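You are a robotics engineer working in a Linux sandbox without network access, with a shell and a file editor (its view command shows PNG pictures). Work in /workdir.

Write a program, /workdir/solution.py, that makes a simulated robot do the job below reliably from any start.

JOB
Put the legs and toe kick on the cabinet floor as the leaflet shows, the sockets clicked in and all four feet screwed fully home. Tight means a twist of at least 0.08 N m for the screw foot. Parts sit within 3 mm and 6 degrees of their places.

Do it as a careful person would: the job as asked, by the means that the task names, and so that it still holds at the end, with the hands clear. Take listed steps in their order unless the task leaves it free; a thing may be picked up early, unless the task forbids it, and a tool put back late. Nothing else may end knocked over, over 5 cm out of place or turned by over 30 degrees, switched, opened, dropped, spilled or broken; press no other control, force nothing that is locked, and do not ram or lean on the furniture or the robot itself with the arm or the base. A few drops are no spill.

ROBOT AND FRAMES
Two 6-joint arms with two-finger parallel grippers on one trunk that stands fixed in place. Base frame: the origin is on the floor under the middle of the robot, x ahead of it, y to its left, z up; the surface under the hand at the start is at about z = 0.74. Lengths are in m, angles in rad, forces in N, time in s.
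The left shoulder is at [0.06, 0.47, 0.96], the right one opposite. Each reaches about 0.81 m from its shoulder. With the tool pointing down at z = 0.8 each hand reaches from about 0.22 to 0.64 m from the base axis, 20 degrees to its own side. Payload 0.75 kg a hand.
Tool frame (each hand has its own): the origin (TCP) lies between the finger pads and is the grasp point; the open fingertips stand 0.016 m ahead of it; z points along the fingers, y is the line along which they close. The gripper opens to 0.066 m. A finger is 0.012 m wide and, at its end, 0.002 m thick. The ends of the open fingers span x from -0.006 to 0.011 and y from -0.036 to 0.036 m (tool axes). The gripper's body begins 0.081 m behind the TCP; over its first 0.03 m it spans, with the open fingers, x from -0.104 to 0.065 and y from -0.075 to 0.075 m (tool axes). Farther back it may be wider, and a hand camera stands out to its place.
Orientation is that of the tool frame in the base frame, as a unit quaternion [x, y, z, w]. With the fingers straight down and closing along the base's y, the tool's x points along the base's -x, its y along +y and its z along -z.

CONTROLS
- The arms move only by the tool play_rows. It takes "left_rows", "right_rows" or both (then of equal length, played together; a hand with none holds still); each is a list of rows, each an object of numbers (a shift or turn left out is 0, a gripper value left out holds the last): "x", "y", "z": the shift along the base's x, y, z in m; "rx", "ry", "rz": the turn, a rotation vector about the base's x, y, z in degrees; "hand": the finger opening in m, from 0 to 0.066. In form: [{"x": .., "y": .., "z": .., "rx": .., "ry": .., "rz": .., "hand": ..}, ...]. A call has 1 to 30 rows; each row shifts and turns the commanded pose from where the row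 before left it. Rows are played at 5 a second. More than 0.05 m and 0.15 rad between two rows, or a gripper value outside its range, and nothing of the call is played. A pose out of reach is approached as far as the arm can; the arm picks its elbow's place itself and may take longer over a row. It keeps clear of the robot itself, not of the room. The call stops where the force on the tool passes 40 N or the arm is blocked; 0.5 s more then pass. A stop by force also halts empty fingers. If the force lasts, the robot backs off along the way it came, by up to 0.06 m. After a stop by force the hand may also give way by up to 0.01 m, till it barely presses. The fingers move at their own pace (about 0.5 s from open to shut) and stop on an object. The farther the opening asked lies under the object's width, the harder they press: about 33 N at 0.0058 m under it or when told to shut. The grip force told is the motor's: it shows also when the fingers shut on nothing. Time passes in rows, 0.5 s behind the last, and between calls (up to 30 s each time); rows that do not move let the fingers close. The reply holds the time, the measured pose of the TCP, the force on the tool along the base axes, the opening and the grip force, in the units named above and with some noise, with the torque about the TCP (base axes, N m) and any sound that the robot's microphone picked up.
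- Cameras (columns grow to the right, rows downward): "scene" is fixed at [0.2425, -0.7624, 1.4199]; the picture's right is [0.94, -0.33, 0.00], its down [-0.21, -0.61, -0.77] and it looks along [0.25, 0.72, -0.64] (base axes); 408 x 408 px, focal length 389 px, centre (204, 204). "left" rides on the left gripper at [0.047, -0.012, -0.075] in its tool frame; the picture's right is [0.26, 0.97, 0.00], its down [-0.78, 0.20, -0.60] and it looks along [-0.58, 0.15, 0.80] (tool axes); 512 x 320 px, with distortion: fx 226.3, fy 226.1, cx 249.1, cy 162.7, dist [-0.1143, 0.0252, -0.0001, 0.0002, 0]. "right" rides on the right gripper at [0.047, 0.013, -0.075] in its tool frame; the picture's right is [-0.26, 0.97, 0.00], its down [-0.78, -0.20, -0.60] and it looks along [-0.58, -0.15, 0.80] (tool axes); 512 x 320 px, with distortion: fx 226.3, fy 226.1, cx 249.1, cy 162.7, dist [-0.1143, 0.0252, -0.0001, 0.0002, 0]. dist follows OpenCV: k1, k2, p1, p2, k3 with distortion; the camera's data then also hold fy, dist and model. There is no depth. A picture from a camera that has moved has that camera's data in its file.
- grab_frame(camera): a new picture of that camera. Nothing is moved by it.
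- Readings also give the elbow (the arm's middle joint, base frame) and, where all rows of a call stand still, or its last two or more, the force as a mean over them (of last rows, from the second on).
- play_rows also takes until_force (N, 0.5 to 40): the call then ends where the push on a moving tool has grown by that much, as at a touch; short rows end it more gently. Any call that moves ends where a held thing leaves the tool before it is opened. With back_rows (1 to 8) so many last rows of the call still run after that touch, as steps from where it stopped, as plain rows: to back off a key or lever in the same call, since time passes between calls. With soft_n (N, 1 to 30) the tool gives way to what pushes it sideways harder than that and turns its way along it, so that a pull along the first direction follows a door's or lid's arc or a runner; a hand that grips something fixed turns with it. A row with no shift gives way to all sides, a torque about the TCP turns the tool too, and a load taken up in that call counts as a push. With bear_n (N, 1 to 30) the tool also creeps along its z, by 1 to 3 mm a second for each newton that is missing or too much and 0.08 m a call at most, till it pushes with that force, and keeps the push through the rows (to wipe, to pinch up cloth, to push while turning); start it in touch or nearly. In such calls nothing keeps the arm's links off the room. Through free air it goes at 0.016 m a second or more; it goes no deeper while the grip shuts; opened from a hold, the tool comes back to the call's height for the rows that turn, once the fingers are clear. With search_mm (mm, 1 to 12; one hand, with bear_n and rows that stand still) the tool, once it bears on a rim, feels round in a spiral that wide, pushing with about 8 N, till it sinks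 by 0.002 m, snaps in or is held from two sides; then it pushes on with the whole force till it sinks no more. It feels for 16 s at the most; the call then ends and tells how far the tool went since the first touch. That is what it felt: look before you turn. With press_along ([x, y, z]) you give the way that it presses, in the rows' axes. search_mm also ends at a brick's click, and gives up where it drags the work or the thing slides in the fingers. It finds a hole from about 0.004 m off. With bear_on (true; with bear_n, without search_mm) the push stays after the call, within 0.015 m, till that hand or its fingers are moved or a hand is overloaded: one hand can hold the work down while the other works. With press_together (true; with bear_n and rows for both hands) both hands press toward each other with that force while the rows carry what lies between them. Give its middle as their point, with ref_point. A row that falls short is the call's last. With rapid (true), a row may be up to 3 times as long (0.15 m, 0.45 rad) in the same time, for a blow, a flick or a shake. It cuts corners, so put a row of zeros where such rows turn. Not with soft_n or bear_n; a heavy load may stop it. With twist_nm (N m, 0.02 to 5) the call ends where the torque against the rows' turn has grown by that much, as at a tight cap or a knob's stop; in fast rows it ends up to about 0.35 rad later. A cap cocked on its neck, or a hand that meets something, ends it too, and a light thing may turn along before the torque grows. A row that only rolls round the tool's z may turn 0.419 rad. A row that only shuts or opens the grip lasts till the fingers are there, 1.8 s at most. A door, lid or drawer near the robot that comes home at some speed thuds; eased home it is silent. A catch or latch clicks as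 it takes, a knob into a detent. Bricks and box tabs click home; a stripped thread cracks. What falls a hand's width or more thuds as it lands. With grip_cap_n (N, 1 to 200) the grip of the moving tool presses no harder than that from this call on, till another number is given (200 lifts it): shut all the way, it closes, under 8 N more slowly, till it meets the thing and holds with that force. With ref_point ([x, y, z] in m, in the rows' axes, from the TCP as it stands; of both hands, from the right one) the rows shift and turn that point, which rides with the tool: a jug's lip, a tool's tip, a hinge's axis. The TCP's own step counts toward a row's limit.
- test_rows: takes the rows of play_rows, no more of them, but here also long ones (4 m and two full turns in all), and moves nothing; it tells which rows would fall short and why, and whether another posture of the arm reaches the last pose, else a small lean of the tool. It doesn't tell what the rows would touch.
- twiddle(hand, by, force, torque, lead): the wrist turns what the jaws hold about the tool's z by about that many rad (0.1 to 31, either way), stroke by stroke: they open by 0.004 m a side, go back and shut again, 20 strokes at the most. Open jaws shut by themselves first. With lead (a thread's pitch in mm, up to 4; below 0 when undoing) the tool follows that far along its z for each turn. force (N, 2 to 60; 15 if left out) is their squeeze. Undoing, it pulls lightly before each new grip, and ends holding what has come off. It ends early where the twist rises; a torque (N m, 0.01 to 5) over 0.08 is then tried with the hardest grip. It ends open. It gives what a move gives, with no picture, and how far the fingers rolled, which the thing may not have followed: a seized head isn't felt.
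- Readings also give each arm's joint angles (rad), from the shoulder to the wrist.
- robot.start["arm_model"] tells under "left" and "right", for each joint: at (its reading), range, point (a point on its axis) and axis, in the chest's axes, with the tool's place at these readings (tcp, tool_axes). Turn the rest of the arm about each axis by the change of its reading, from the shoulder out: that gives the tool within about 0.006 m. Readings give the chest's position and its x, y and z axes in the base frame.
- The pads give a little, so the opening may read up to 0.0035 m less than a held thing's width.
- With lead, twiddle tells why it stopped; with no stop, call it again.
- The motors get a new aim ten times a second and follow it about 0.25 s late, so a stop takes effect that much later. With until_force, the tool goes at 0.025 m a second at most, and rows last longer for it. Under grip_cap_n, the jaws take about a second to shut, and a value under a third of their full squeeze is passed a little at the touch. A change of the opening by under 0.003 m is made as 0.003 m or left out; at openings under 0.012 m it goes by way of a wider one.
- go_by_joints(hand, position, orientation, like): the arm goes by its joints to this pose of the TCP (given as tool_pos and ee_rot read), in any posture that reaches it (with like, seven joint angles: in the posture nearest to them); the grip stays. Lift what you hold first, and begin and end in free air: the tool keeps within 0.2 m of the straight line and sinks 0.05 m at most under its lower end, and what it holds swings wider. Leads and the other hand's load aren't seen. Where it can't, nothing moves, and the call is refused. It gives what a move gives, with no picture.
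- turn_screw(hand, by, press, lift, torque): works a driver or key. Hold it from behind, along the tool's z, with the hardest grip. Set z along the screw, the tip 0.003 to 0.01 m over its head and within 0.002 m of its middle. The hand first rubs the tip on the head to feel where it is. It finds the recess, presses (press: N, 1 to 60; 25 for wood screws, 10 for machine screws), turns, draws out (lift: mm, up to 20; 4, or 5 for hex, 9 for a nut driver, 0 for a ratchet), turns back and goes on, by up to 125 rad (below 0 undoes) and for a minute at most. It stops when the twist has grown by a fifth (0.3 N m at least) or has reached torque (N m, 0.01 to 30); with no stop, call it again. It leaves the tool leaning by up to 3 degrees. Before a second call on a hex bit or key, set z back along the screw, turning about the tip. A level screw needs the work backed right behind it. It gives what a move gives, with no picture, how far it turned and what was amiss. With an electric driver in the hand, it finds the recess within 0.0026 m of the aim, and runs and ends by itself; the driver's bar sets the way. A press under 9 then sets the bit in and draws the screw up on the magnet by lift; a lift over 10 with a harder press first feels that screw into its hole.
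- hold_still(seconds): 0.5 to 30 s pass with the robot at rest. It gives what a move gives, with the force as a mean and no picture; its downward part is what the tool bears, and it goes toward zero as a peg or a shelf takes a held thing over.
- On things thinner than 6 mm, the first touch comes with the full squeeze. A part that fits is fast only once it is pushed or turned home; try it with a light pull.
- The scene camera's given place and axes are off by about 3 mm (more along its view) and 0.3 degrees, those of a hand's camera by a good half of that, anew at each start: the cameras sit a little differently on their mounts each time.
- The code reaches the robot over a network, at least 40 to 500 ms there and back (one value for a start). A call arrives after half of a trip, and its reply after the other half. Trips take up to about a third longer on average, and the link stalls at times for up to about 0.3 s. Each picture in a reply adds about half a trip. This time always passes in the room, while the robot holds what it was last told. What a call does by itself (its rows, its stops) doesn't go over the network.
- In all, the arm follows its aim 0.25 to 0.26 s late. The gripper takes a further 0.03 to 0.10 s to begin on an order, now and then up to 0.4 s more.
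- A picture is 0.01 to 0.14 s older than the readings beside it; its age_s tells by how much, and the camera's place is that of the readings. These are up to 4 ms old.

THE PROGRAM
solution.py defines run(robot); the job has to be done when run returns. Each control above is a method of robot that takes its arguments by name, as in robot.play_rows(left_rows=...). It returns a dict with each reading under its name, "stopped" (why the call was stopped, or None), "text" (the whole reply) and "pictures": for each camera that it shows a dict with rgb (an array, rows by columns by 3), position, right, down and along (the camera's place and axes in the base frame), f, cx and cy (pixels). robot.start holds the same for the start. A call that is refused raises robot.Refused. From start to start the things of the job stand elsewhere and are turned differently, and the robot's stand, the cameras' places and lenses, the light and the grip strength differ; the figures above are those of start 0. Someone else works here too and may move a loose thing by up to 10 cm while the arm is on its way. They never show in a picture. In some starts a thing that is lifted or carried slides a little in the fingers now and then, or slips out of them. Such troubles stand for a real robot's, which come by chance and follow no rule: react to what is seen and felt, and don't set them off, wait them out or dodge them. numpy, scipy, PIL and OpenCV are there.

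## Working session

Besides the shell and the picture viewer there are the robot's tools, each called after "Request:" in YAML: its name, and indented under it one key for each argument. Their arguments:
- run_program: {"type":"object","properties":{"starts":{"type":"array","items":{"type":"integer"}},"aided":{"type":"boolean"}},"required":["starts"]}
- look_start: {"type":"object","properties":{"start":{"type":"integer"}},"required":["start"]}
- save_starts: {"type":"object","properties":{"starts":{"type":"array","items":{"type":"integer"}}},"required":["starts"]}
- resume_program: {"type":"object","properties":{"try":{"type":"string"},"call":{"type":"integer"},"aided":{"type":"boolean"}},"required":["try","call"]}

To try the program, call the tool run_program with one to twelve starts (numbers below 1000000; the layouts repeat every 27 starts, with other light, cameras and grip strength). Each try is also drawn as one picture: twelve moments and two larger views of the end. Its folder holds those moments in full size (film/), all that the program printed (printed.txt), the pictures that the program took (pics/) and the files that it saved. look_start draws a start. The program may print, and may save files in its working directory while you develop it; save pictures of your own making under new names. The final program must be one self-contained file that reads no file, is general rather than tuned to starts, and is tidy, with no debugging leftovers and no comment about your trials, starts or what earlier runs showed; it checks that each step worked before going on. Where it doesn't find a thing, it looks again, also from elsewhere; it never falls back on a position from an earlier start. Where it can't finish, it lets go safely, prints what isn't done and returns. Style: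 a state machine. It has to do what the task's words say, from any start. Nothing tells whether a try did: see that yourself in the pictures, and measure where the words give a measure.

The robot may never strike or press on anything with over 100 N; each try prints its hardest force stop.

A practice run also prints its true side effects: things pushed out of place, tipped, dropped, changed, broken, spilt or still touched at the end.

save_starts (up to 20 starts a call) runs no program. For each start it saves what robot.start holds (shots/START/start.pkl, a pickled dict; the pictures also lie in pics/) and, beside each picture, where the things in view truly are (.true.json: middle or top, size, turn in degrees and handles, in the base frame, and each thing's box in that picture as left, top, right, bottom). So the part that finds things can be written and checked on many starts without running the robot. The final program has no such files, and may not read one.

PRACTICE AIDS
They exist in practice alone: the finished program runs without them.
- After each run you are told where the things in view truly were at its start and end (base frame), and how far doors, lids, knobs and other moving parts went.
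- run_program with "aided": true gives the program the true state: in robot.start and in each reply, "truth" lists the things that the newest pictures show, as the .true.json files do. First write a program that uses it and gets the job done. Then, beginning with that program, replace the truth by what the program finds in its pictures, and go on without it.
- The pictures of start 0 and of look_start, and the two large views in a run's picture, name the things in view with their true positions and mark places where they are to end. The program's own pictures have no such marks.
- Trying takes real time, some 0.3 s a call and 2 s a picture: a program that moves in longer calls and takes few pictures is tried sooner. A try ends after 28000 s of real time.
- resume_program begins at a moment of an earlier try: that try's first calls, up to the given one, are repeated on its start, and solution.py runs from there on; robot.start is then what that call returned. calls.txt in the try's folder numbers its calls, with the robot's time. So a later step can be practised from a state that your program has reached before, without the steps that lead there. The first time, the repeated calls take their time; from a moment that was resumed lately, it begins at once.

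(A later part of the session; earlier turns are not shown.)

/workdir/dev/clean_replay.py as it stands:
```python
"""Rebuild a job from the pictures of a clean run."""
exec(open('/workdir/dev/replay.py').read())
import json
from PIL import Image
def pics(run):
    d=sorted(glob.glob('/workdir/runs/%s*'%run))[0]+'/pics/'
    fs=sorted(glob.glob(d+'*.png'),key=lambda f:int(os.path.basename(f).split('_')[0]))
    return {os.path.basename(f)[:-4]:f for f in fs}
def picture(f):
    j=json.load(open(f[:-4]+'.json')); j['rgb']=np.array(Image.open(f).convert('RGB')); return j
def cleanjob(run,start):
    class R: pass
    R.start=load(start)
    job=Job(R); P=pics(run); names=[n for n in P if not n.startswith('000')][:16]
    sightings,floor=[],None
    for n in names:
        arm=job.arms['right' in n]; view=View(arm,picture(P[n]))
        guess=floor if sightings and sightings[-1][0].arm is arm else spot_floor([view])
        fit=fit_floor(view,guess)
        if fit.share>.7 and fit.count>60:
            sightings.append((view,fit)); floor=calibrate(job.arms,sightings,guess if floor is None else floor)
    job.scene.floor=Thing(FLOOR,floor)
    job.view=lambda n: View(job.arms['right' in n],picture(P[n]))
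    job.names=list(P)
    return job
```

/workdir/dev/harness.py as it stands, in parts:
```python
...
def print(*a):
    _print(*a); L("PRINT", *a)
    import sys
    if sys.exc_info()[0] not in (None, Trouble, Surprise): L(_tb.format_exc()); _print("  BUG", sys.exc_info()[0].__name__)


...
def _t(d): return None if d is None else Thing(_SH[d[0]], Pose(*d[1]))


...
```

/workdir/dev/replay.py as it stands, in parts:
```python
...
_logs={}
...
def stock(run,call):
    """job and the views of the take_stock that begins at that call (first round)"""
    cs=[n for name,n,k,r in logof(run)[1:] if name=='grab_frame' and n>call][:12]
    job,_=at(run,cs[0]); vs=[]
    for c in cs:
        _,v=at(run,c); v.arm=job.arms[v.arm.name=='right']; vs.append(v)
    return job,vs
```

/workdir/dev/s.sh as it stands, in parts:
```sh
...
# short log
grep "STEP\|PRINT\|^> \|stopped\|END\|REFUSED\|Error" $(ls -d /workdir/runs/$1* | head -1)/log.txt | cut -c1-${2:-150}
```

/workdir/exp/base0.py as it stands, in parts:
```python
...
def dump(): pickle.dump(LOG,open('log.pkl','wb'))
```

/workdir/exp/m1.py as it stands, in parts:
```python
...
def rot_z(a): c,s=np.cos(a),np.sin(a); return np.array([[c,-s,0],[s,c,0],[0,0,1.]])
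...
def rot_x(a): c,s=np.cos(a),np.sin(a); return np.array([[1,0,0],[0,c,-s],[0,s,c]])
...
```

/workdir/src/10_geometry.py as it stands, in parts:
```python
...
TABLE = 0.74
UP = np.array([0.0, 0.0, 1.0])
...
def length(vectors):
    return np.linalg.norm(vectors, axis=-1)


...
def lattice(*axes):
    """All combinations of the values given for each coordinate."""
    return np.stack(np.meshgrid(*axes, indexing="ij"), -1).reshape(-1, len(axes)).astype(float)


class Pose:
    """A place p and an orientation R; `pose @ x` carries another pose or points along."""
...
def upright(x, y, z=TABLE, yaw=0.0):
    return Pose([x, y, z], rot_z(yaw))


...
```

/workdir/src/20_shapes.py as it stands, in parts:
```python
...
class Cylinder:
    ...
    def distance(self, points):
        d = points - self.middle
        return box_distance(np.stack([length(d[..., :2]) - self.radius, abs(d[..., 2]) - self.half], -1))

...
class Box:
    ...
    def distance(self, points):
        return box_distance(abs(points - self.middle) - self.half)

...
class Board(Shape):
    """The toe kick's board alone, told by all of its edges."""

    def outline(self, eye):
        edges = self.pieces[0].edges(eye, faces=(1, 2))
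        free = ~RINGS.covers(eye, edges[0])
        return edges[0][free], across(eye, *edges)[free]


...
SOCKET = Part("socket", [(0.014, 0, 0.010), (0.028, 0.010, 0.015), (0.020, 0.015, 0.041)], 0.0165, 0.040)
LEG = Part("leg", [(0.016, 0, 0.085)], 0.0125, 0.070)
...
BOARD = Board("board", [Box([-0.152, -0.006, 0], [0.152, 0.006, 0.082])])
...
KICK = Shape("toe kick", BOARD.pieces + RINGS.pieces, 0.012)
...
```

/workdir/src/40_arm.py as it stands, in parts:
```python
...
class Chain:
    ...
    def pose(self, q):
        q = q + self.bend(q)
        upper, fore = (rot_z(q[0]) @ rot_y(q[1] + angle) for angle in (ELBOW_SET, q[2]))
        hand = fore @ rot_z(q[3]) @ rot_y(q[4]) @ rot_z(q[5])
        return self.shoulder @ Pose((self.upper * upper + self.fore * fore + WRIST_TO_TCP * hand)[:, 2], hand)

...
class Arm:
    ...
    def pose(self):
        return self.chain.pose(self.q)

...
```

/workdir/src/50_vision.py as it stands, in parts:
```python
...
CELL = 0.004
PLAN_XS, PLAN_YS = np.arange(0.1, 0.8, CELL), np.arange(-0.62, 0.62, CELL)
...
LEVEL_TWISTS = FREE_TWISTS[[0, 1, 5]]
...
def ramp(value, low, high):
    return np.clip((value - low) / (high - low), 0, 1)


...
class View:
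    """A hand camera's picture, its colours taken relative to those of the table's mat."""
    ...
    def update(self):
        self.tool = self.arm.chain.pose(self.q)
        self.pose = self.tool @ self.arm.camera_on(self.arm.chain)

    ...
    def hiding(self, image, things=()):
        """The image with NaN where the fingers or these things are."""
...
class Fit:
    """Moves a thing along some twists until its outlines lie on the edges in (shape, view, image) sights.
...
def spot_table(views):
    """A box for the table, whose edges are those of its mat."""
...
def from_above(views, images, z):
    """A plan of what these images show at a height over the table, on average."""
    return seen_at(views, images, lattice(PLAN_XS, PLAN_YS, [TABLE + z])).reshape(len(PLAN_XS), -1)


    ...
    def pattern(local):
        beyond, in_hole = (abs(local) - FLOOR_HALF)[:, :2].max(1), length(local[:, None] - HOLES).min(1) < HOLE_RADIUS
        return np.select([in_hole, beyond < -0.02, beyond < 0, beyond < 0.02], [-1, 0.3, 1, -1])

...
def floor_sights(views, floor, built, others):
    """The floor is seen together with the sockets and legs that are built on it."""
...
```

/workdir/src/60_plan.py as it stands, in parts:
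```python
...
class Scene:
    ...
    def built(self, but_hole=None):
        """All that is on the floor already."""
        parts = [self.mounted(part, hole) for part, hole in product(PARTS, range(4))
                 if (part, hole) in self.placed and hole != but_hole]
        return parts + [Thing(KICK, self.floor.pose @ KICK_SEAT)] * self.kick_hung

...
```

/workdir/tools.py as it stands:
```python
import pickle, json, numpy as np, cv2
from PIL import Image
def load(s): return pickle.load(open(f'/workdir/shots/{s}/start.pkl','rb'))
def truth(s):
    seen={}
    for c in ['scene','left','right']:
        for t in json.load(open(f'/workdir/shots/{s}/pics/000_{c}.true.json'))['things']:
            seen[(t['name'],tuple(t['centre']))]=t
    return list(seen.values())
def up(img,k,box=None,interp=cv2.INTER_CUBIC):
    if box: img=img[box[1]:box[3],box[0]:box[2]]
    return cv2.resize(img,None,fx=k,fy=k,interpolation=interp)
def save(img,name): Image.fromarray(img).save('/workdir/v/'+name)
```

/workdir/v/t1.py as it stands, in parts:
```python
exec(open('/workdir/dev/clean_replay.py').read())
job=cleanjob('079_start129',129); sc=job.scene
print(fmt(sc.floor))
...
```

View /workdir/v/a.png

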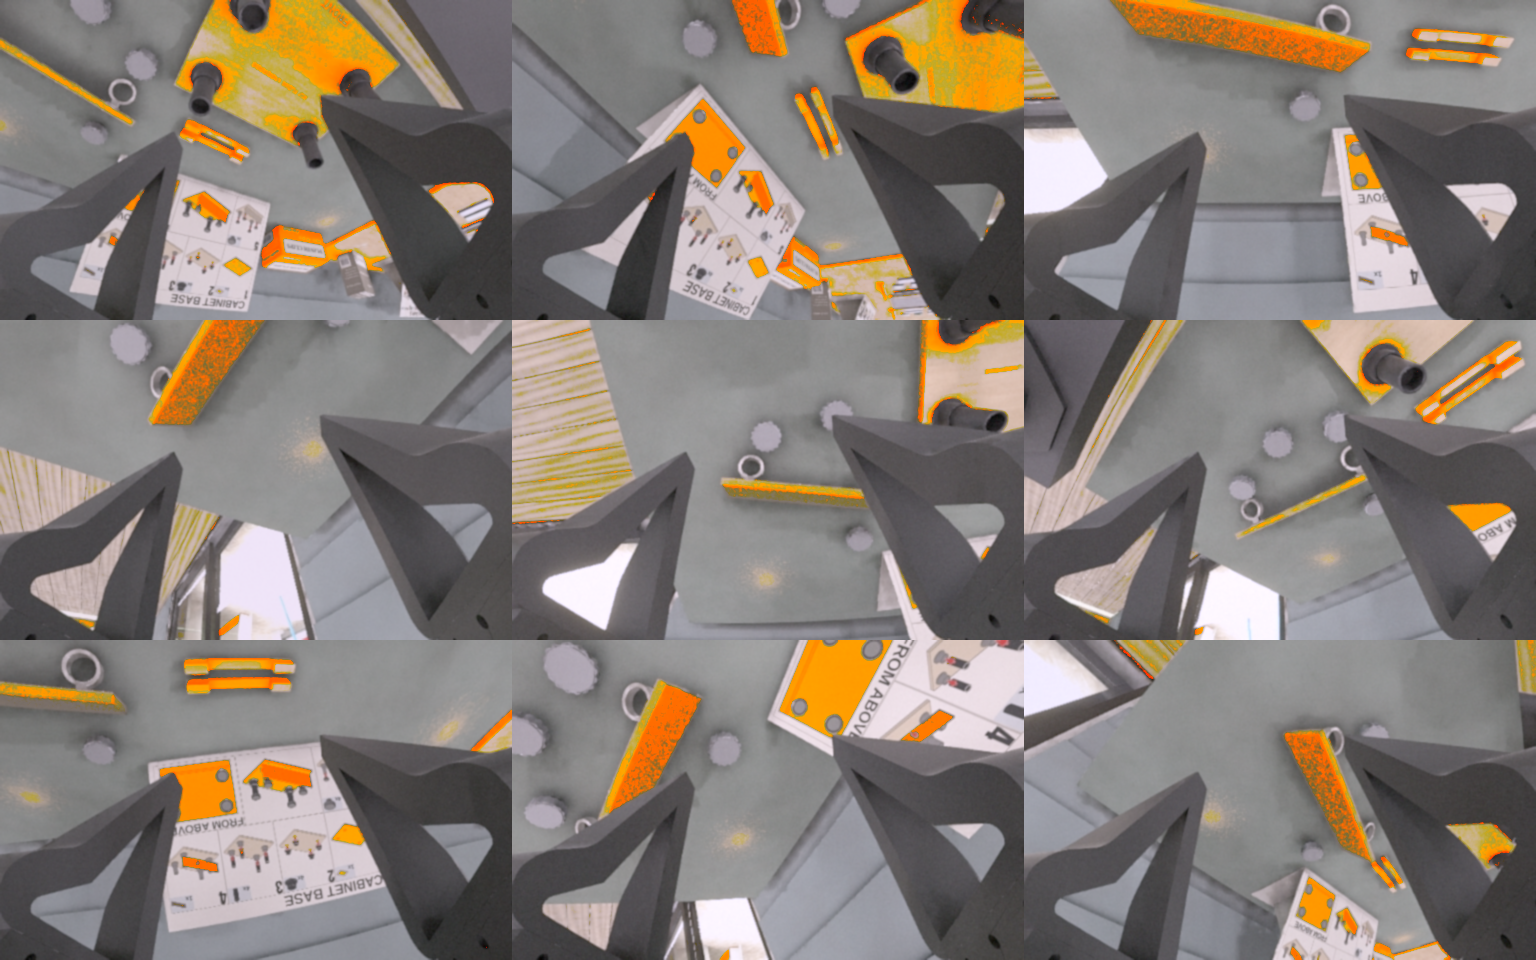

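```bash
cd /workdir && ls -la runs/*/log.pkl | awk '{print $9, int($5/1e6)}' | tr '\n' ' '; echo; sed -n 1,110p src/60_plan.py; cat dev/lg.py
```

```text
runs/004_start0/log.pkl 12 runs/005_start0/log.pkl 37 runs/005_start7/log.pkl 37 runs/005_start9/log.pkl 37 runs/006_start0/log.pkl 1 runs/007_start0/log.pkl 1 runs/008_start0/log.pkl 6 runs/009_start0/log.pkl 11 runs/010_start0/log.pkl 7 runs/011_start0/log.pkl 5 runs/012_start0/log.pkl 18 runs/013_start0/log.pkl 3 runs/014_start0/log.pkl 20 runs/015_start0/log.pkl 0 runs/016_start0/log.pkl 0 runs/017_start0/log.pkl 4 runs/018_start7/log.pkl 12 runs/019_start0/log.pkl 7 runs/022_start1/log.pkl 2 runs/028_start1/log.pkl 9 runs/029_start1/log.pkl 3 runs/030_start1/log.pkl 12 runs/031_start1/log.pkl 6 runs/032_start1/log.pkl 24 runs/033_start6/log.pkl 38 runs/034_start10/log.pkl 16 runs/034_start17/log.pkl 16 runs/034_start4/log.pkl 16 runs/035_start15/log.pkl 16 runs/035_start26/log.pkl 15 runs/035_start4/log.pkl 16 runs/036_start10/log.pkl 17 runs/041_start8/log.pkl 7 runs/043_start21/log.pkl 16 runs/044_start28/log.pkl 38 runs/044_start29/log.pkl 40 runs/044_start38/log.pkl 36 runs/044_start43/log.pkl 36 runs/044_start53/log.pkl 38 runs/045_start28/log.pkl 37 runs/046_start29/log.pkl 16 runs/047_start38/log.pkl 15 runs/048_start43/log.pkl 20 runs/050_start48/log.pkl 18 runs/051_start51/log.pkl 27 runs/052_start53/log.pkl 36 runs/053_start44/log.pkl 26 runs/055_start54/log.pkl 16 runs/059_start66/log.pkl 35 runs/060_start54/log.pkl 34 runs/061_start57/log.pkl 28 runs/062_start60/log.pkl 33 runs/066_start98/log.pkl 8 runs/067_start93/log.pkl 21 runs/068_start94/log.pkl 13 runs/069_start100/log.pkl 11 runs/070_start90/log.pkl 29 runs/071_start91/log.pkl 28 runs/072_start90/log.pkl 2 runs/073_start93/log.pkl 21 runs/074_start93/log.pkl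 9 runs/075_start90/log.pkl 2 runs/076_start102/log.pkl 48 runs/076_start103/log.pkl 49 runs/076_start104/log.pkl 57 runs/076_start105/log.pkl 50 runs/076_start106/log.pkl 59 runs/076_start107/log.pkl 50 runs/076_start108/log.pkl 50 runs/076_start109/log.pkl 57 runs/076_start110/log.pkl 54 runs/076_start111/log.pkl 48 runs/076_start112/log.pkl 62 runs/076_start113/log.pkl 73 runs/077_start113/log.pkl 12 runs/078_start114/log.pkl 55 runs/078_start115/log.pkl 50 runs/078_start116/log.pkl 65 runs/078_start117/log.pkl 48 runs/078_start118/log.pkl 49 runs/078_start119/log.pkl 49 runs/078_start120/log.pkl 49 runs/078_start121/log.pkl 74 runs/078_start122/log.pkl 49 runs/078_start123/log.pkl 50 runs/078_start124/log.pkl 54 runs/078_start125/log.pkl 53 
# ---------------------------------------------------------------- planning

HOVER = 0.055          # how high the hand stands over a grasp to look at it
EASY_REACH = 0.555     # from the shoulder, for work with the fingers straight down
FOOT_REACH = 0.765     # a foot that is farther off cannot be had
TRUNK_ROOM = 0.2       # how far ahead a wrist stays when it works down at the table
LEAST_GAP = 0.006
OVER_PARTS = TABLE + 0.125   # an empty hand at this height clears any standing part, known or not
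KICK_OPENING = 0.036
STRAINED = 10.0        # the effort of a stretched arm, which is a last resort


class Scene:
    """What is known to be where."""

    def __init__(self):
        self.table = self.rack = self.floor = self.kick = None
        self.loose = []
        self.placed = set()       # (part, hole) that are in their place
        self.turned = [0.0] * 4   # how far each foot has been screwed
        self.tight = set()        # holes whose foot is tight
        self.kick_hung = self.kick_down = False   # it is on the legs; it was seen to be all the way down

    def seat(self, part, hole):
        """Where a part sits over a hole, in the floor's frame."""
        sunk = THREAD_LENGTH * min(self.turned[hole] / THREAD_TURN, 1) if part is FOOT else 0
        return Pose(HOLES[hole] + (SEAT_HEIGHT[part] - sunk) * UP)

    def mounted(self, part, hole):
        return Thing(part, self.floor.pose @ self.seat(part, hole))

    def built(self, but_hole=None):
        """All that is on the floor already."""
        parts = [self.mounted(part, hole) for part, hole in product(PARTS, range(4))
                 if (part, hole) in self.placed and hole != but_hole]
        return parts + [Thing(KICK, self.floor.pose @ KICK_SEAT)] * self.kick_hung

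    def movable(self, but=None):
        return [thing for thing in self.loose + [self.kick] if thing is not None and thing is not but]

    def things(self, but=None, but_hole=None):
        return [self.floor] + self.built(but_hole) + self.movable(but)

    def within_table(self, points):
        """How far points are from the table's edges."""
        return -self.table.distance(points)

    def support(self, spots):
        """The spots at the height of what lies under them: the floor or the table."""
        on_floor = (abs(self.floor.pose.inverse @ spots) < FLOOR_HALF)[..., :2].all(-1, keepdims=True)
        return spots * [1, 1, 0] + (TABLE + FLOOR_THICKNESS * on_floor) * UP

    def supports(self, spots):
        """Where things can stand: those spots that lie over the floor or the table."""
        spots = self.support(spots)
        return spots[(spots[:, 2] > TABLE) | (self.within_table(spots) > 0)]

    def open_holes(self, part):
        return [hole for hole in range(4) if (part, hole) not in self.placed]


def gap(points, things):
    """The least distance from these points to the table and the things."""
    points = points.reshape(-1, 3)
    least, points = points[:, 2].min() - TABLE, points[points[:, 2] < TABLE + 0.17]
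    for thing in things:
        near = points[length(points[:, :2] - thing.pose.p[:2]) < thing.shape.radius + 0.04]
        least = min(least, thing.distance(near).min(initial=0.04))
    return least


def backed(tool, distance):
    return tool @ Pose([0, 0, -distance])


def over(tool, height=HOVER):
    return tool.shifted(height * UP)


def lookout(tool):
    """Where the hand stands back from a grasp, so that its camera sees the spot past the fingers."""
    excess = max(np.pi - tool.lean - np.radians(50), 0)
    return backed(Pose(tool.p, matrix_of(excess * unit(np.cross(UP, tool.R[:, 2]))) @ tool.R), HOVER + 0.06 * excess)


def reach_to(arm, points):
    return length((points - arm.chain.shoulder.p)[..., :2])


def effort(arm, tool, opening, things):
    """How awkward it is to come to a tool pose from above; inf if impossible."""
    q = arm.chain.joints(tool, ELBOW_LEAST)
    if q is None or q[1] > SHOULDER_MOST or q[4] < WRIST_LEAST:
        return np.inf
    poses = [tool, over(tool, HOVER / 2), over(tool, 0.07), lookout(tool)]
    if any(arm.chain.joints(pose) is None or backed(pose, WRIST_TO_TCP).p[0] < TRUNK_ROOM for pose in poses[2:]):
        return np.inf
    room = gap(np.array([pose @ hand_shape(opening).skin for pose in poses]), things)
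    if room < LEAST_GAP:
        return np.inf
    strain = 5 * max(0.95 - q[2], 0) + STRAINED * (q[2] < ELBOW_STRETCHED)
    again = sum(max(1 - length(way[3:]), 0) for way in map(tool.way_to, arm.failed) if length(way[:3]) < 0.02)
    return strain + 2 * again + 0.3 * abs(q[3]) + 0.1 * abs(q[5]) + 100 * max(0.018 - room, 0)


def part_grasp(part, tilt=0.0, short=0.0):
    """A tool pose in the part's frame, the fingers tilted from its axis about their closing line.

    Stopping short, to take the part's top with the very tips, gains a little reach.
    """
import pickle,glob,sys,numpy as np
def readlog(run):
    d=sorted(glob.glob('/workdir/runs/%s*'%run))[0]; f=open(d+'/log.pkl','rb'); out=[]
    while True:
        try: out.append(pickle.load(f))
        except (EOFError,pickle.UnpicklingError): return out
```

```bash
cd /workdir && cat > dev/mkkickset.py <<'E'
exec(open('/workdir/dev/clean_replay.py').read())
import re
out=[]
def pack(v): return dict(focal=v.focal,centre=v.centre,distortion=v.distortion,colour=v.colour.astype(np.float16),fingers=v.fingers,pose=(v.pose.p,v.pose.R))
def add(name,job,vs,tr):
    sc=job.scene
    sights = floor_sights(vs, sc.floor.pose, sc.built(), [])
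    fit = Fit(sights, sc.floor.pose, LEVEL_TWISTS, (0.01, 0.01, 0.05), (8, 5, 3, 2))
    if fit.share>.55: sc.floor.pose=fit.pose
    t=spot_table(vs)
    pickle.dump(dict(name=name,views=[pack(v) for v in vs],built=[_T(t) for t in sc.built() if t.shape is not KICK],floor=_T(sc.floor),table=(t.middle-t.half,t.middle+t.half),truth=tr),open('/workdir/v/ks/%s.pkl'%name,'wb'))
    print(name,tr,flush=True)
os.makedirs('/workdir/v/ks',exist_ok=True)
job=cleanjob('079_start129',129); job.scene.placed={(p,h) for p in (SOCKET,LEG) for h in range(4)}
ns=[n for n in job.names if int(n.split('_')[0])>=391]
add('129a',job,[job.view(n) for n in ns[:12]],([0.52,-0.339,0.758],79))
add('129b',job,[job.view(n) for n in ns[:22]],([0.52,-0.339,0.758],79))
add('129c',job,[job.view(n) for n in ns[22:34]],([0.52,-0.339,0.758],79))
for d in sorted(glob.glob('/workdir/runs/07[0168]_*')):
    run=os.path.basename(d); txt=open(d+'/log.txt').read()
    for c in re.findall(r'STEP RECOVER call (\d+)',txt):
        try:
            job,vs=stock(run,int(c))
            tr=[t for v in vs for t in (v.truth or []) if t['name']=='toe kick']
            if len(vs)==12 and tr and not job.scene.kick_hung: add(run[9:]+'_'+c,job,vs,(tr[-1]['centre'],tr[-1].get('turn',tr[-1].get('yaw_deg'))))
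        except Exception as e: print(run,c,'ERR',repr(e))
    _logs.clear()
E
df -h /workdir | tail -1; timeout 570 python dev/mkkickset.py 2>&1 | tail -60
```

```text
/dev/vda        252G  5.4G   76G   7% /
129a ([0.52, -0.339, 0.758], 79)
129b ([0.52, -0.339, 0.758], 79)
129c ([0.52, -0.339, 0.758], 79)
90_363 ([0.646, -0.133, 0.766], None)
90_413 ([0.638, -0.125, 0.763], None)
90_469 ([0.636, -0.116, 0.768], None)
90_527 ([0.638, -0.111, 0.763], None)
070_start90 583 ERR IndexError('list index out of range')
102_358 ([0.558, -0.333, 0.781], None)
103_333 ([0.613, -0.251, 0.758], None)
104_79 ([0.621, 0.02, 0.781], None)
104_402 ([0.662, 0.286, 0.758], None)
105_393 ([0.308, -0.002, 0.808], None)
106_437 ([0.503, -0.338, 0.758], None)
107_384 ([0.602, -0.364, 0.781], None)
108_382 ([0.564, -0.3, 0.781], None)
109_100 ([0.621, 0.02, 0.781], None)
109_409 ([0.561, 0.317, 0.758], None)
110_406 ([0.686, -0.288, 0.766], None)
111_330 ([0.644, 0.365, 0.758], None)
112_383 ([0.555, -0.143, 0.764], None)
112_457 ([0.513, -0.184, 0.781], None)
113_346 ([0.3, -0.005, 0.835], None)
113_380 ([0.3, -0.005, 0.835], None)
113_411 ([0.3, -0.005, 0.835], None)
113_442 ([0.3, -0.005, 0.835], None)
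113_473 ([0.3, -0.005, 0.835], None)
113_504 ([0.3, -0.005, 0.835], None)
076_start113 535 ERR IndexError('list index out of range')
114_79 ([0.621, -0.08, 0.781], None)
114_455 ([0.303, -0.012, 0.8], None)
115_449 ([0.307, -0.006, 0.799], None)
116_83 ([0.662, 0.107, 0.781], None)
116_421 ([0.556, 0.337, 0.781], None)
116_466 ([0.521, 0.352, 0.758], None)
117_372 ([0.286, -0.068, 0.807], None)
118_440 ([0.325, -0.002, 0.799], None)
119_391 ([0.3, -0.011, 0.808], None)
120_402 ([0.308, 0.01, 0.804], None)
121_80 ([0.621, 0.07, 0.781], None)
121_432 ([0.528, 0.366, 0.781], None)
121_493 ([0.528, 0.366, 0.781], None)
122_423 ([0.298, -0.004, 0.799], None)
123_436 ([0.324, -0.008, 0.799], None)
124_370 ([0.518, -0.364, 0.781], None)
125_390 ([0.605, -0.223, 0.758], None)
```

```bash
cd /workdir && cat > dev/kickset.py <<'E'
exec(open('/workdir/dev/replay.py').read())
import time
def cases():
    for f in sorted(glob.glob('/workdir/v/ks/*.pkl')):
        d=pickle.load(open(f,'rb')); vs=[]
        for p in d['views']:
            v=View.__new__(View); v.__dict__.update(p); v.colour=v.colour.astype(np.float32); v.pose=Pose(*p['pose']); vs.append(v)
        d['views']=vs; d['built']=[_t(t) for t in d['built']]; d['floor']=_t(d['floor']); d['table']=Box(*d['table'])
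        d['true']=np.array(d['truth'][0])
        yield d
E
cat > v/t2.py <<'E'
exec(open('/workdir/dev/kickset.py').read())
def matches(layers):
    steps, yaws = np.arange(-54, 55) * CELL, np.radians(np.arange(0, 360, 3))
    scores=[]
    for yaw in yaws:
        local = lattice(steps, steps, [0]) @ rot_z(yaw)
        scores.append(sum(cv2.filter2D(np.nan_to_num(plan), -1, pattern(local).reshape(len(steps), -1).astype(np.float32), borderType=cv2.BORDER_CONSTANT) for plan, pattern in layers).ravel())
    spots,turns,scores=lattice(PLAN_XS,PLAN_YS,[TABLE]),yaws[np.argmax(scores,0)],np.max(scores,0)
    while True:
        b=scores.argmax(); yield scores[b],upright(*spots[b,:2],yaw=turns[b])
        scores[length(spots-spots[b])<0.12]=-np.inf
def boards(views,images,roll,mask=1):
    def strip(y, weight, surround, local):
        beyond = (abs(local - [0, y, 0]) - BOARD.pieces[0].half)[:, :2].max(1)
        return np.select([beyond < 0, beyond < 0.016], [weight, surround]) / (beyond < 0).sum()
    rest, layers = Pose(0.006 * abs(np.sin(roll)) * UP, rot_x(roll)), []
    for height, *weights in ((0.02, 1, 0), (0.076, 1, -0.2), (0.1, -0.5, 0)):
        _, y, z = rest @ (height * UP)
        layers.append(((from_above(views, images, z) ** 2*mask).astype(np.float32), partial(strip, y, *weights)))
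    for s,p in matches(layers): yield s,p@rest
def soft(colour):
    green = colour[..., 1] + 0.01
    red, blue = colour[..., 0] / green, colour[..., 2] / green
    return ramp(red, 1.1, 1.18) * ramp(-blue, -1.0, -0.94) * ramp(-green, -1.7, -1.5)
for d in cases():
    if d['true'][2]>.79: continue
    vs=d['views']; roll=0 if d['true'][2]>.775 else np.radians(-41); row=[]
    mask=(d['table'].distance(lattice(PLAN_XS,PLAN_YS,[TABLE]))<0).reshape(len(PLAN_XS),-1)
    for f,oth,m in ((partial(likeness,KICK),[],1),(soft,[],1),(soft,[d['floor']],mask)):
        images=[v.hiding(f(v.colour),d['built']+oth) for v in vs]
        c=list(islice(boards(vs,images,roll,m),6))
        r=[i for i,(s,p) in enumerate(c) if length((p@(0.041*UP)-d['true'])[:2])<.035]
        o=max(s for i,(s,p) in enumerate(c) if i not in r)
        row.append('%s %.2f/%.2f'%(r[0],c[r[0]][0],o) if r else '-    /%.2f'%o)
    print('%-8s'%d['name'],d['true'][2]*1e3,' | '.join(row),flush=True)
E
timeout 570 python v/t2.py
```

```text
102_358  781.0 0 1.05/1.01 | 0 1.42/1.38 | 0 1.42/1.22
103_333  758.0 0 1.30/1.18 | 2 1.64/1.69 | 0 1.64/1.18
104_402  758.0 0 1.00/0.79 | 0 1.65/1.63 | 0 1.65/1.15
104_79   781.0 0 1.38/0.88 | 0 1.60/1.38 | 0 1.60/0.97
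106_437  758.0 0 1.38/0.89 | 0 1.70/1.68 | 0 1.70/1.03
107_384  781.0 0 1.21/1.00 | 0 1.35/1.35 | 0 1.35/1.14
108_382  781.0 0 1.12/0.73 | 0 1.43/1.35 | 0 1.43/0.92
109_100  781.0 0 1.57/0.95 | 0 1.64/1.37 | 0 1.64/1.03
109_409  758.0 0 1.52/0.98 | 0 1.68/1.65 | 0 1.68/1.02
110_406  766.0 0 1.28/1.08 | 3 1.58/1.67 | 0 1.58/1.11
111_330  758.0 0 1.33/0.83 | 2 1.59/1.63 | 0 1.59/0.95
112_383  764.0 0 1.25/0.97 | 5 1.44/1.60 | 0 1.44/0.97
112_457  781.0 0 1.09/0.99 | 0 1.36/1.29 | 0 1.36/1.25
114_79   781.0 0 1.62/0.97 | 0 1.62/1.37 | 0 1.62/0.98
116_421  781.0 0 0.81/0.66 | -    /1.33 | 0 1.13/0.80
116_466  758.0 1 0.78/0.80 | 3 1.47/1.58 | 0 1.47/0.90
116_83   781.0 0 1.16/0.79 | 3 1.21/1.28 | 0 1.21/0.90
121_432  781.0 0 1.05/0.80 | 3 1.11/1.25 | 0 1.11/0.96
121_493  781.0 0 1.42/0.90 | 0 1.63/1.31 | 0 1.63/1.00
121_80   781.0 0 1.46/0.91 | 0 1.62/1.33 | 0 1.62/0.99
124_370  781.0 0 1.42/1.08 | 0 1.61/1.33 | 0 1.62/1.14
125_390  758.0 0 1.55/0.94 | 0 1.66/1.64 | 0 1.66/1.00
129a     758.0 -    /0.95 | 1 1.45/1.60 | 0 1.45/0.99
129b     758.0 -    /0.87 | 1 1.43/1.50 | 0 1.43/0.96
129c     758.0 -    /0.95 | 1 1.42/1.66 | 0 1.42/0.99
90_363   766.0 2 1.24/1.26 | -    /1.69 | 0 1.51/0.97
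90_413   763.0 0 1.36/1.27 | 5 1.60/1.69 | 0 1.60/0.99
90_469   768.0 2 1.17/1.28 | -    /1.69 | 0 1.55/0.95
90_527   763.0 0 1.37/1.26 | 5 1.61/1.69 | 0 1.61/0.97
```

```bash
cd /workdir && grep -n "likeness(\|best_match\|spot_kick\|spot_board\|from_above\|PLAN_XS\|islice" src/*.py; cat dev/ed.py; sed -n 110,443p src/60_plan.py
```

```text
src/10_geometry.py:10:from itertools import islice, product
src/50_vision.py:5:PLAN_XS, PLAN_YS = np.arange(0.1, 0.8, CELL), np.arange(-0.62, 0.62, CELL)
src/50_vision.py:182:def from_above(views, images, z):
src/50_vision.py:184:    return seen_at(views, images, lattice(PLAN_XS, PLAN_YS, [TABLE + z])).reshape(len(PLAN_XS), -1)
src/50_vision.py:187:def best_match(layers):
src/50_vision.py:196:            best = (score.max(), upright(PLAN_XS[row], PLAN_YS[column], yaw=yaw))
src/50_vision.py:206:    wood = from_above(views, [view.hiding(woodiness(view.colour)) for view in views], FLOOR_THICKNESS)
src/50_vision.py:207:    return best_match([(2 * wood - 1, pattern)])
src/55_finders.py:1:def likeness(shape, colour):
src/55_finders.py:39:    images = [view.hiding(likeness(shape, view.colour), others) for view in views]
src/55_finders.py:133:def spot_board(views, images, roll):
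src/55_finders.py:142:        layers.append((from_above(views, images, z) ** 2, partial(strip, y, *weights)))
src/55_finders.py:143:    return best_match(layers) @ rest
src/55_finders.py:146:def spot_kick(views, others=()):
src/55_finders.py:151:    images, best = [view.hiding(likeness(KICK, view.colour), others) for view in views], (0.85, None)
src/55_finders.py:154:        board = spot_board(views, images, roll)
src/60_plan.py:197:    picks = ((arm, pick, thing.pose.inverse @ pick) for arm, pick in islice(part_picks(arms, thing, things), 4))
src/70_skills.py:154:            pose = spot_kick(views, scene.built())
def sub(f,a,b,n=1):
    import glob
    fs=[f] if str(f).startswith('/') else [g for g in sorted(glob.glob('/workdir/src/*.py')) if a in open(g).read()]
    assert len(fs)==1,('files',fs,a)
    f=fs[0]; s=open(f).read(); assert s.count(a)>=1,(f,a)
    assert n!=1 or s.count(a)==1,('ambiguous',f,a)
    open(f,'w').write(s.replace(a,b))
    """
    grasp = Pose(part.grip_height * UP, rot_y(-tilt) @ DOWN)
    return backed(Pose((part.height - 0.008) * UP, grasp.R), short) if short else grasp


def best_turn(arm, place, grasp, things, facing=None):
    """(effort, tool pose) for the best turn of a grasp about a round part's axis.

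    facing is the side on which the camera is best placed.
    """
    away, options = place.p - arm.chain.shoulder.p, []
    for turn in TURNS + np.arctan2(away[1], away[0]) - (place @ grasp).yaw:
        tool = place @ Pose([0, 0, 0], rot_z(turn)) @ grasp
        cost = effort(arm, tool, OPEN, things)
        options.append((cost + (0 if facing is None else 1 - facing @ tool.R[:, 0]), tool))
    return min(options, key=lambda option: option[0])


def part_picks(arms, thing, things):
    """Ways to take a standing part, as (arm, tool pose), the steepest first."""
    strained = []
    for short, tilt in product((0, 0.01, 0.013, 0.016), np.radians([0, 15, 25, 35, 45, 51, 55, 59, 62, 65])):
        for arm in sorted(arms, key=lambda arm: reach_to(arm, thing.pose.p)):
            cost, tool = best_turn(arm, thing.pose, part_grasp(thing.shape, tilt, short), things)
            if cost < STRAINED and short < 0.012:
                yield arm, tool
            elif cost < np.inf:
                strained.append((cost % STRAINED + 200 * short, arm, tool))
    yield from (option[1:] for option in sorted(strained, key=lambda option: option[0]))


def fallen_picks(arms, thing, things):
    """(effort, arm, tool pose) for taking a fallen foot across its head, near its centre of weight."""
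    axis, picks = thing.pose.R[:, 2], []
    turns = np.arctan2(axis[1], axis[0]) + TURNS[::12 if on_its_side(thing.pose) else 2]
    for arm, turn, tilt, short in product(arms, turns, np.radians(np.arange(-45, 56, 5)), (0.008, 0.016)):
        tool = backed(Pose(thing.pose @ (0.022 * UP), rot_z(turn) @ rot_y(-tilt) @ DOWN), short)
        if (cost := effort(arm, tool, OPEN, things) + 200 * short) < np.inf:
            picks.append((cost, arm, tool))
    return picks


def raisings(arms, thing, things):
    """(arm, tool pose to pick, grasp at the spot to set down) that bring a fallen foot toward standing."""
    picks, axis = fallen_picks(arms, thing, things), thing.pose.R[:, 2]
    for rest in thing.shape.rests:
        options = []
        for (cost, arm, tool), sign in product(picks, (-1, 1)):
            closing = sign * tool.R[:, 1]
            grasp = rest @ Pose(thing.pose.p, np.c_[np.cross(closing, axis), closing, axis]).inverse @ tool
            if rest.lean < thing.pose.lean + 0.1 and (grasp @ hand_shape(OPEN).skin)[:, 2].min() > 1.5 * LEAST_GAP:
                options.append((cost + (np.pi - grasp.lean) ** 2, arm, tool, grasp))
        yield from (option[1:] for option in sorted(options, key=lambda option: option[0])[:4])


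def resting_places(scene, things):
    """Spots on the table or the floor where a small part can stand with room around it."""
    spots = lattice(np.arange(0.24, 0.59, 0.01), np.arange(-0.51, 0.52, 0.01), [TABLE])
    spots = spots[scene.within_table(spots) > 0.045]
    local = scene.floor.pose.inverse @ spots
    beyond = (abs(local) - FLOOR_HALF)[:, :2].max(1)
    on_floor = (beyond < -0.025) & (length(local[:, None] - HOLES).min(1) > 0.042)
    spots[on_floor, 2] += FLOOR_THICKNESS
    spots = spots[on_floor | (beyond > 0.045)]
    for thing in things + [scene.rack]:
        if thing is not scene.floor:
            spots = spots[np.min([thing.distance(spots + z * UP) for z in (0.002, 0.03)], 0) > 0.045]
    return spots


def plan_rest(scene, arm, thing, grasp, taker, toward, keep_out=()):
    """Where an arm should stand a part so that the taker can grasp it from straight above."""
    things = scene.things(but=thing)
    spots = resting_places(scene, things + list(keep_out))
    gained = WRIST_TO_TCP * length(grasp.R[:2, 2])
    spots = spots[(reach_to(taker, spots) < EASY_REACH) & (reach_to(arm, spots) < EASY_REACH + gained)]
    strain = sum(4 * abs(reach_to(a, spots) - 0.5) for a in {arm, taker})
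    for spot in spots[np.argsort(length(spots - toward) + strain)][:80:2]:
        cost, tool = best_turn(arm, Pose(spot), grasp, things)
        if cost < 1.5 and best_turn(taker, Pose(spot), part_grasp(thing.shape), things)[0] < 1.5:
            return tool
    return None


def plan_move(scene, arms, thing, taker=None, toward=None, keep_out=()):
    """(arm, tool pose to pick, tool pose to set down) that bring a part within the taker's easy reach."""
    things = scene.things(but=thing)
    picks = ((arm, pick, thing.pose.inverse @ pick) for arm, pick in islice(part_picks(arms, thing, things), 4))
    if not stands(thing.pose):   # it is first stood up near where it lies
        picks, taker, toward = raisings(arms, thing, things), None, None
    for arm, pick, grasp in picks:
        rest = plan_rest(scene, arm, thing, grasp, taker or arm, thing.pose.p if toward is None else toward, keep_out)
        if rest is not None:
            return arm, pick, rest
    return None


def in_the_way(scene, arms, thing):
    """The loose things that keep the hands from a part, and the room that a hand needs there."""
    for _, tool in part_picks(arms, thing, [scene.floor] + scene.built()):
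        hands = [Thing(hand_shape(OPEN), pose) for pose in (tool, over(tool), lookout(tool))]
        points = np.array([hand.skin for hand in hands])
        room = Thing(Shape("room", [Box(points.min((0, 1)), points.max((0, 1)))]), Pose([0, 0, 0]))
        return [other for other in scene.movable(but=thing) if gap(points, [other]) < LEAST_GAP], [room]
    return [], []


def worst_reach(arms, floor):
    return np.min([reach_to(arm, floor @ HOLES) for arm in arms], 0).max()


def floor_way(start, goal):
    """Poses of the floor on its way to a goal: first slid, then turned."""
    way = start.way_to(goal)
    slides = np.linspace(0, 1, 2 + int(length(way[:3]) / 0.01))[1:]
    turns = np.linspace(0, 1, 2 + int(length(way[3:]) / 0.05))[1:]
    return [start.nudged(way * np.repeat([a, b], 3)) for a, b in [(a, 0) for a in slides] + [(1, b) for b in turns]]


def plan_floor(scene, arms):
    """(way, things that block it) to a pose of the floor where all of its holes are in easy reach."""
    start, options = scene.floor.pose, []
    for x, y, lean, yaw in product(np.arange(0.35, 0.42, 0.005), np.arange(-0.08, 0.081, 0.01),
                                   np.radians([-10, -5, 0, 5, 10]), (-np.pi / 2, np.pi / 2)):
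        goal = upright(x, y, yaw=yaw + lean)
        reach, turn = worst_reach(arms, goal), abs(wrap(goal.yaw - start.yaw))
        if reach < EASY_REACH - 0.005 and scene.within_table(goal @ HOLES).min() > 0.025:
            cost = 40 * max(reach - 0.53, 0) + 2 * length(goal.p - start.p) + turn + abs(lean) + (yaw > 0)
            options.append((cost, goal))
    standing = [thing for thing in scene.movable() if thing.pose.p[2] < TABLE + 0.009] + [scene.rack]
    needed = [min(scene.floor.distance(thing.skin).min() - 0.002, 0.02) for thing in standing]
    best = (np.inf, None, None)
    for cost, goal in sorted(options, key=lambda option: option[0]):
        if cost >= best[0]:
            break
        way = floor_way(start, goal)
        blockers = [thing for thing, least in zip(standing, needed)
                    if FLOOR.distance(np.array([pose.inverse @ thing.skin for pose in way])).min() < least]
        if scene.rack not in blockers and cost + 0.6 * len(blockers) < best[0]:
            best = (cost + 0.6 * len(blockers), way, blockers)
    return best[1:]


def plan_handle(scene, arms, way):
    """(arm, hole, grasp in the floor's frame) of a socket by which the floor can be led along a way."""
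    options = []
    for arm, hole, turn in product(arms, range(4), TURNS):
        if (SOCKET, hole) in scene.placed:
            grasp = scene.seat(SOCKET, hole) @ Pose([0, 0, 0], rot_z(turn)) @ part_grasp(SOCKET)
            costs = [effort(arm, scene.floor.pose @ grasp, OPEN, scene.things(but_hole=hole))]
            costs += [effort(arm, pose @ grasp, OPEN, scene.movable()) for pose in way[::-3]]
            if max(costs) < np.inf:
                rolls = [arm.chain.solve(pose @ grasp)[5] for pose in [scene.floor.pose] + way]
                if abs(np.diff(rolls)).max() < 1:
                    options.append((max(costs) + 1 - unit(HOLES[hole]) @ grasp.R[:, 0], arm, hole, grasp))
    return min(options, key=lambda option: option[0])[1:] if options else None


def kick_grasp(along, tilt, flip=0.0, lean=0.0):
    """A tool pose on the board's top edge: tilted in the board's plane, leaning out of it.

    A leaning hand goes deeper, since the edge comes down as the board turns in line with the fingers.
    """
    height = (KICK.height - 0.012) * (1 + np.cos(lean)) / 2
    return Pose([along, 0, height], rot_x(lean) @ rot_y(-tilt) @ rot_z(flip) @ DOWN)


def ring_grasp(ring, slope, spin, flip):
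    """A tool pose across one of the rings, sloping from its axis away from the board."""
    return Pose(RINGS.pieces[ring].middle, rot_z(spin) @ rot_x(-slope) @ rot_z(np.pi / 2 + flip) @ DOWN)


def by_ring(grasp):
    return grasp.p[1] > RING_OFFSET / 2


def kick_opening(grasp):
    """On the board it is narrow, to stay clear of the rings, but wider for a hand that leans."""
    return OPEN if by_ring(grasp) else round(KICK_OPENING + 0.03 * abs(grasp.R[1, 2]), 3)


def kick_upward(pose, grasp):
    """The side from which a hand comes to its grasp on the toe kick."""
    return UP if stands(pose) and not by_ring(grasp) else -(pose @ grasp).R[:, 2]


def kick_effort(arm, pose, grasp, things):
    tool = pose @ grasp
    if any(arm.chain.joints(tool.shifted(height * kick_upward(pose, grasp))) is None for height in (0, HOVER)):
        return np.inf
    body = tool @ np.vstack([piece.skin for piece in hand_shape(KICK_OPENING).pieces[4:]])
    if gap(body, [Thing(KICK, pose)]) < LEAST_GAP:
        return np.inf
    return effort(arm, tool, kick_opening(grasp), things + [Thing(BOARD if by_ring(grasp) else RINGS, pose)])


def hanging_grasps(scene, arms):
    """(effort, arm, grasp) for the balanced grasps by which the toe kick can be lowered over the legs."""
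    seat, things = scene.floor.pose @ KICK_SEAT, scene.things(but=scene.kick)
    options = [(kick_effort(arm, seat, grasp, things) + abs(tilt), arm, grasp) for arm in arms
               for tilt, flip in product(np.radians(np.arange(-40, 41, 10)), (0, np.pi))
               for grasp in [kick_grasp(0, tilt, flip)]]
    return sorted([option for option in options if option[0] < np.inf], key=lambda option: option[0])


def plan_hanging(scene, grasps, pose):
    """The best of these (effort, arm, grasp) that also takes the toe kick from a pose."""
    things = scene.things(but=scene.kick)
    options = [(cost + kick_effort(arm, pose, grasp, things), arm, grasp) for cost, arm, grasp in grasps]
    return min([option for option in options if option[0] < 3], key=lambda option: option[0], default=None)


def kick_picks(scene, arms, alongs, leans):
    """(effort, arm, grasp, grasp once the board has come in line with the fingers), the best first."""
    picks, things = [], scene.things(but=scene.kick)
    for arm, along, tilt, flip, lean in product(arms, both_ways(alongs), np.radians(np.arange(-60, 61, 10)),
                                                (0, np.pi), np.radians(both_ways(leans))):
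        grasp = kick_grasp(along, tilt, flip, lean)
        cost = kick_effort(arm, scene.kick.pose, grasp, things) + 12 * abs(along) + abs(tilt) + 12 * lean ** 2
        if cost < np.inf:
            picks.append((cost, arm, grasp, kick_grasp(along, tilt, flip) if abs(lean) > 0.1 else grasp))
    return sorted(picks, key=lambda pick: pick[0])


def ring_picks(scene, arms):
    """The same for taking the toe kick by one of its rings, where its top edge cannot be had."""
    picks, things = [], scene.things(but=scene.kick)
    for arm, ring, slope, spin, flip in product(arms, (0, 1), np.radians([30, 45, 60]),
                                                np.radians(both_ways([0, 15, 30])), (0, np.pi)):
        grasp = ring_grasp(ring, slope, spin, flip)
        cost = kick_effort(arm, scene.kick.pose, grasp, things) + abs(spin) + slope
        if cost < np.inf:
            picks.append((cost, arm, grasp, grasp))
    return sorted(picks, key=lambda pick: pick[0])


def plan_kick_slide(scene, picks):
    """(effort, arm, grasp, grasp once shut, way) that draws the toe kick lengthwise, by its end, to an arm's side.

    The way's last pose lies so much nearer that the hand can stand the board upright there.
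    """
    fixed = [scene.floor] + scene.built()
    for cost, arm, grasp, held in picks:
        outward, shoulder = unit(grasp.p * [1, 0, 0]), scene.kick.pose.inverse @ arm.chain.shoulder.p
        way = [scene.kick.pose @ Pose(outward * step) for step in np.arange(0, shoulder @ outward - 0.19, 0.01)]
        if len(way) < 4 or any(kick_effort(arm, pose, grasp, fixed) == np.inf for pose in way[::-3]):
            continue
        for nearer in np.arange(0, 0.1, 0.01):
            rest = way[-1] @ Pose([0, np.sign(shoulder[1]) * nearer, 0])
            if nearer and gap(over(rest, 0.02) @ KICK.skin, fixed + [scene.rack]) < LEAST_GAP:
                break
            if scene.within_table(rest @ KICK.skin).min() > 0.02 and (
                    held is grasp or kick_effort(arm, rest, held, fixed) < STRAINED):
                return cost + 1, arm, grasp, held, way + [rest]
    return None


def plan_kick_move(scene, arms, picks, keep_out):
    """(arm, grasp, grasp once shut, resting pose, things in the way) to carry the toe kick into easy reach."""
    kick, fixed, options = scene.kick, [scene.floor] + scene.built(), []
    grasps = hanging_grasps(scene, arms)
    for x, y, yaw in product(np.arange(0.28, 0.6, 0.015), np.arange(-0.45, 0.46, 0.03), TURNS):
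        pose = upright(x, y, yaw=yaw)
        ends = pose @ KICK.skin[[0, len(KICK.pieces[0].skin) - 1]]
        reach = min(reach_to(arm, pose.p) for arm in arms)
        if scene.within_table(ends).min() > 0.03 and ends[:, 0].max() < 0.64 and reach < 0.66:
            options.append((3 * length(pose.p - kick.pose.p) + 0.4 * abs(wrap(yaw - kick.pose.yaw))
                            + 8 * max(reach - 0.55, 0), pose))
    best = (np.inf,)
    for cost, pose in sorted(options, key=lambda option: option[0]):
        if cost >= best[0]:
            break
        skin = pose @ KICK.skin
        if min(thing.distance(skin).min() for thing in [scene.floor, scene.rack, *keep_out]) < 0.016:
            continue
        blockers = [thing for thing in scene.loose if thing.distance(skin).min() < 0.02]
        others = fixed + [thing for thing in scene.loose if thing not in blockers]
        cost += 1.5 * len(blockers)
        if cost >= best[0] or min(thing.distance(skin).min() for thing in fixed) < 0.016:
            continue
        setting = [(extra - picks[0][0] + kick_effort(arm, pose, held, others), arm, grasp, held)
                   for extra, arm, grasp, held in picks[:4]]
        extra, arm, grasp, held = min(setting, key=lambda option: option[0])
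        if cost + extra < best[0]:
            cost += extra + min([more + kick_effort(taker, pose, final, others) for more, taker, final in grasps],
                                default=0)
            if cost < best[0]:
                best = (cost, arm, grasp, held, pose, blockers)
    return best[1:] or None


def watching_posts(scene, arm):
    """Two tool poses, on the arm's own side of the floor, from which its camera sees the front legs."""
    middle, posts = scene.floor.pose @ HOLES[:2].mean(0) + [0, 0.05 * arm.side, 0], []
    for bearing in np.radians([65, 115]):
        away = np.array([np.cos(bearing), arm.side * np.sin(bearing), 0])
        place = middle * [1, 1, 0] + 0.23 * away + 0.98 * UP
        posts.append(Pose(place, rot_z(np.arctan2(-away[1], -away[0])) @ rot_y(-0.6) @ DOWN))
    return posts


def route(arm, goal, things, margin):
    """Joint paths (up, across, down) that take the hand and its load to a goal, as low as is clear."""
    start, chain, body = arm.pose, arm.chain, arm.body

    def raised(pose, z):
        inward = unit((chain.shoulder.p - pose.p) * [1, 1, 0])
        for pull in np.arange(0, 0.15, 0.005):
            higher = pose.shifted(max(z - pose.p[2], 0) * UP + pull * inward)
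            if chain.joints(higher, ELBOW_ON_THE_WAY) is not None:
                return higher
        return pose

    def room(path):
        return gap(np.array([chain.pose(q) @ body for q in path]), things)

    def shaft(low, high):
        shares = np.linspace(0, 1, 2 + int(length(high.p - low.p) / 0.02))
        return [chain.solve(low.nudged(low.way_to(high) * share)) for share in shares]

    best = (-np.inf, None)
    for z in np.arange(min(start.p[2], goal.p[2]) if arm.carried else OVER_PARTS, 1.07, 0.012):
        up, down = shaft(start, raised(start, z)), shaft(goal, raised(goal, z))[::-1]
        level = list(np.linspace(up[-1], down[0], 2 + int(abs(down[0] - up[-1]).max() / 0.05)))
        spare = min(room(level) - margin, room(up) - min(margin, room(up[:1]) - 0.003),
                    room(down) - min(margin, room(down[-1:]) - 0.003))
        best = max(best, (spare, up[1:] + up[-1:] * 2 + level[1:] + level[-1:] * 2 + down[1:]), key=lambda b: b[0])
        if spare >= 0:
            break
    if best[0] < LEAST_GAP - margin:
        raise Trouble(f"the {arm.name} hand has no clear way")
    return best[1]
```

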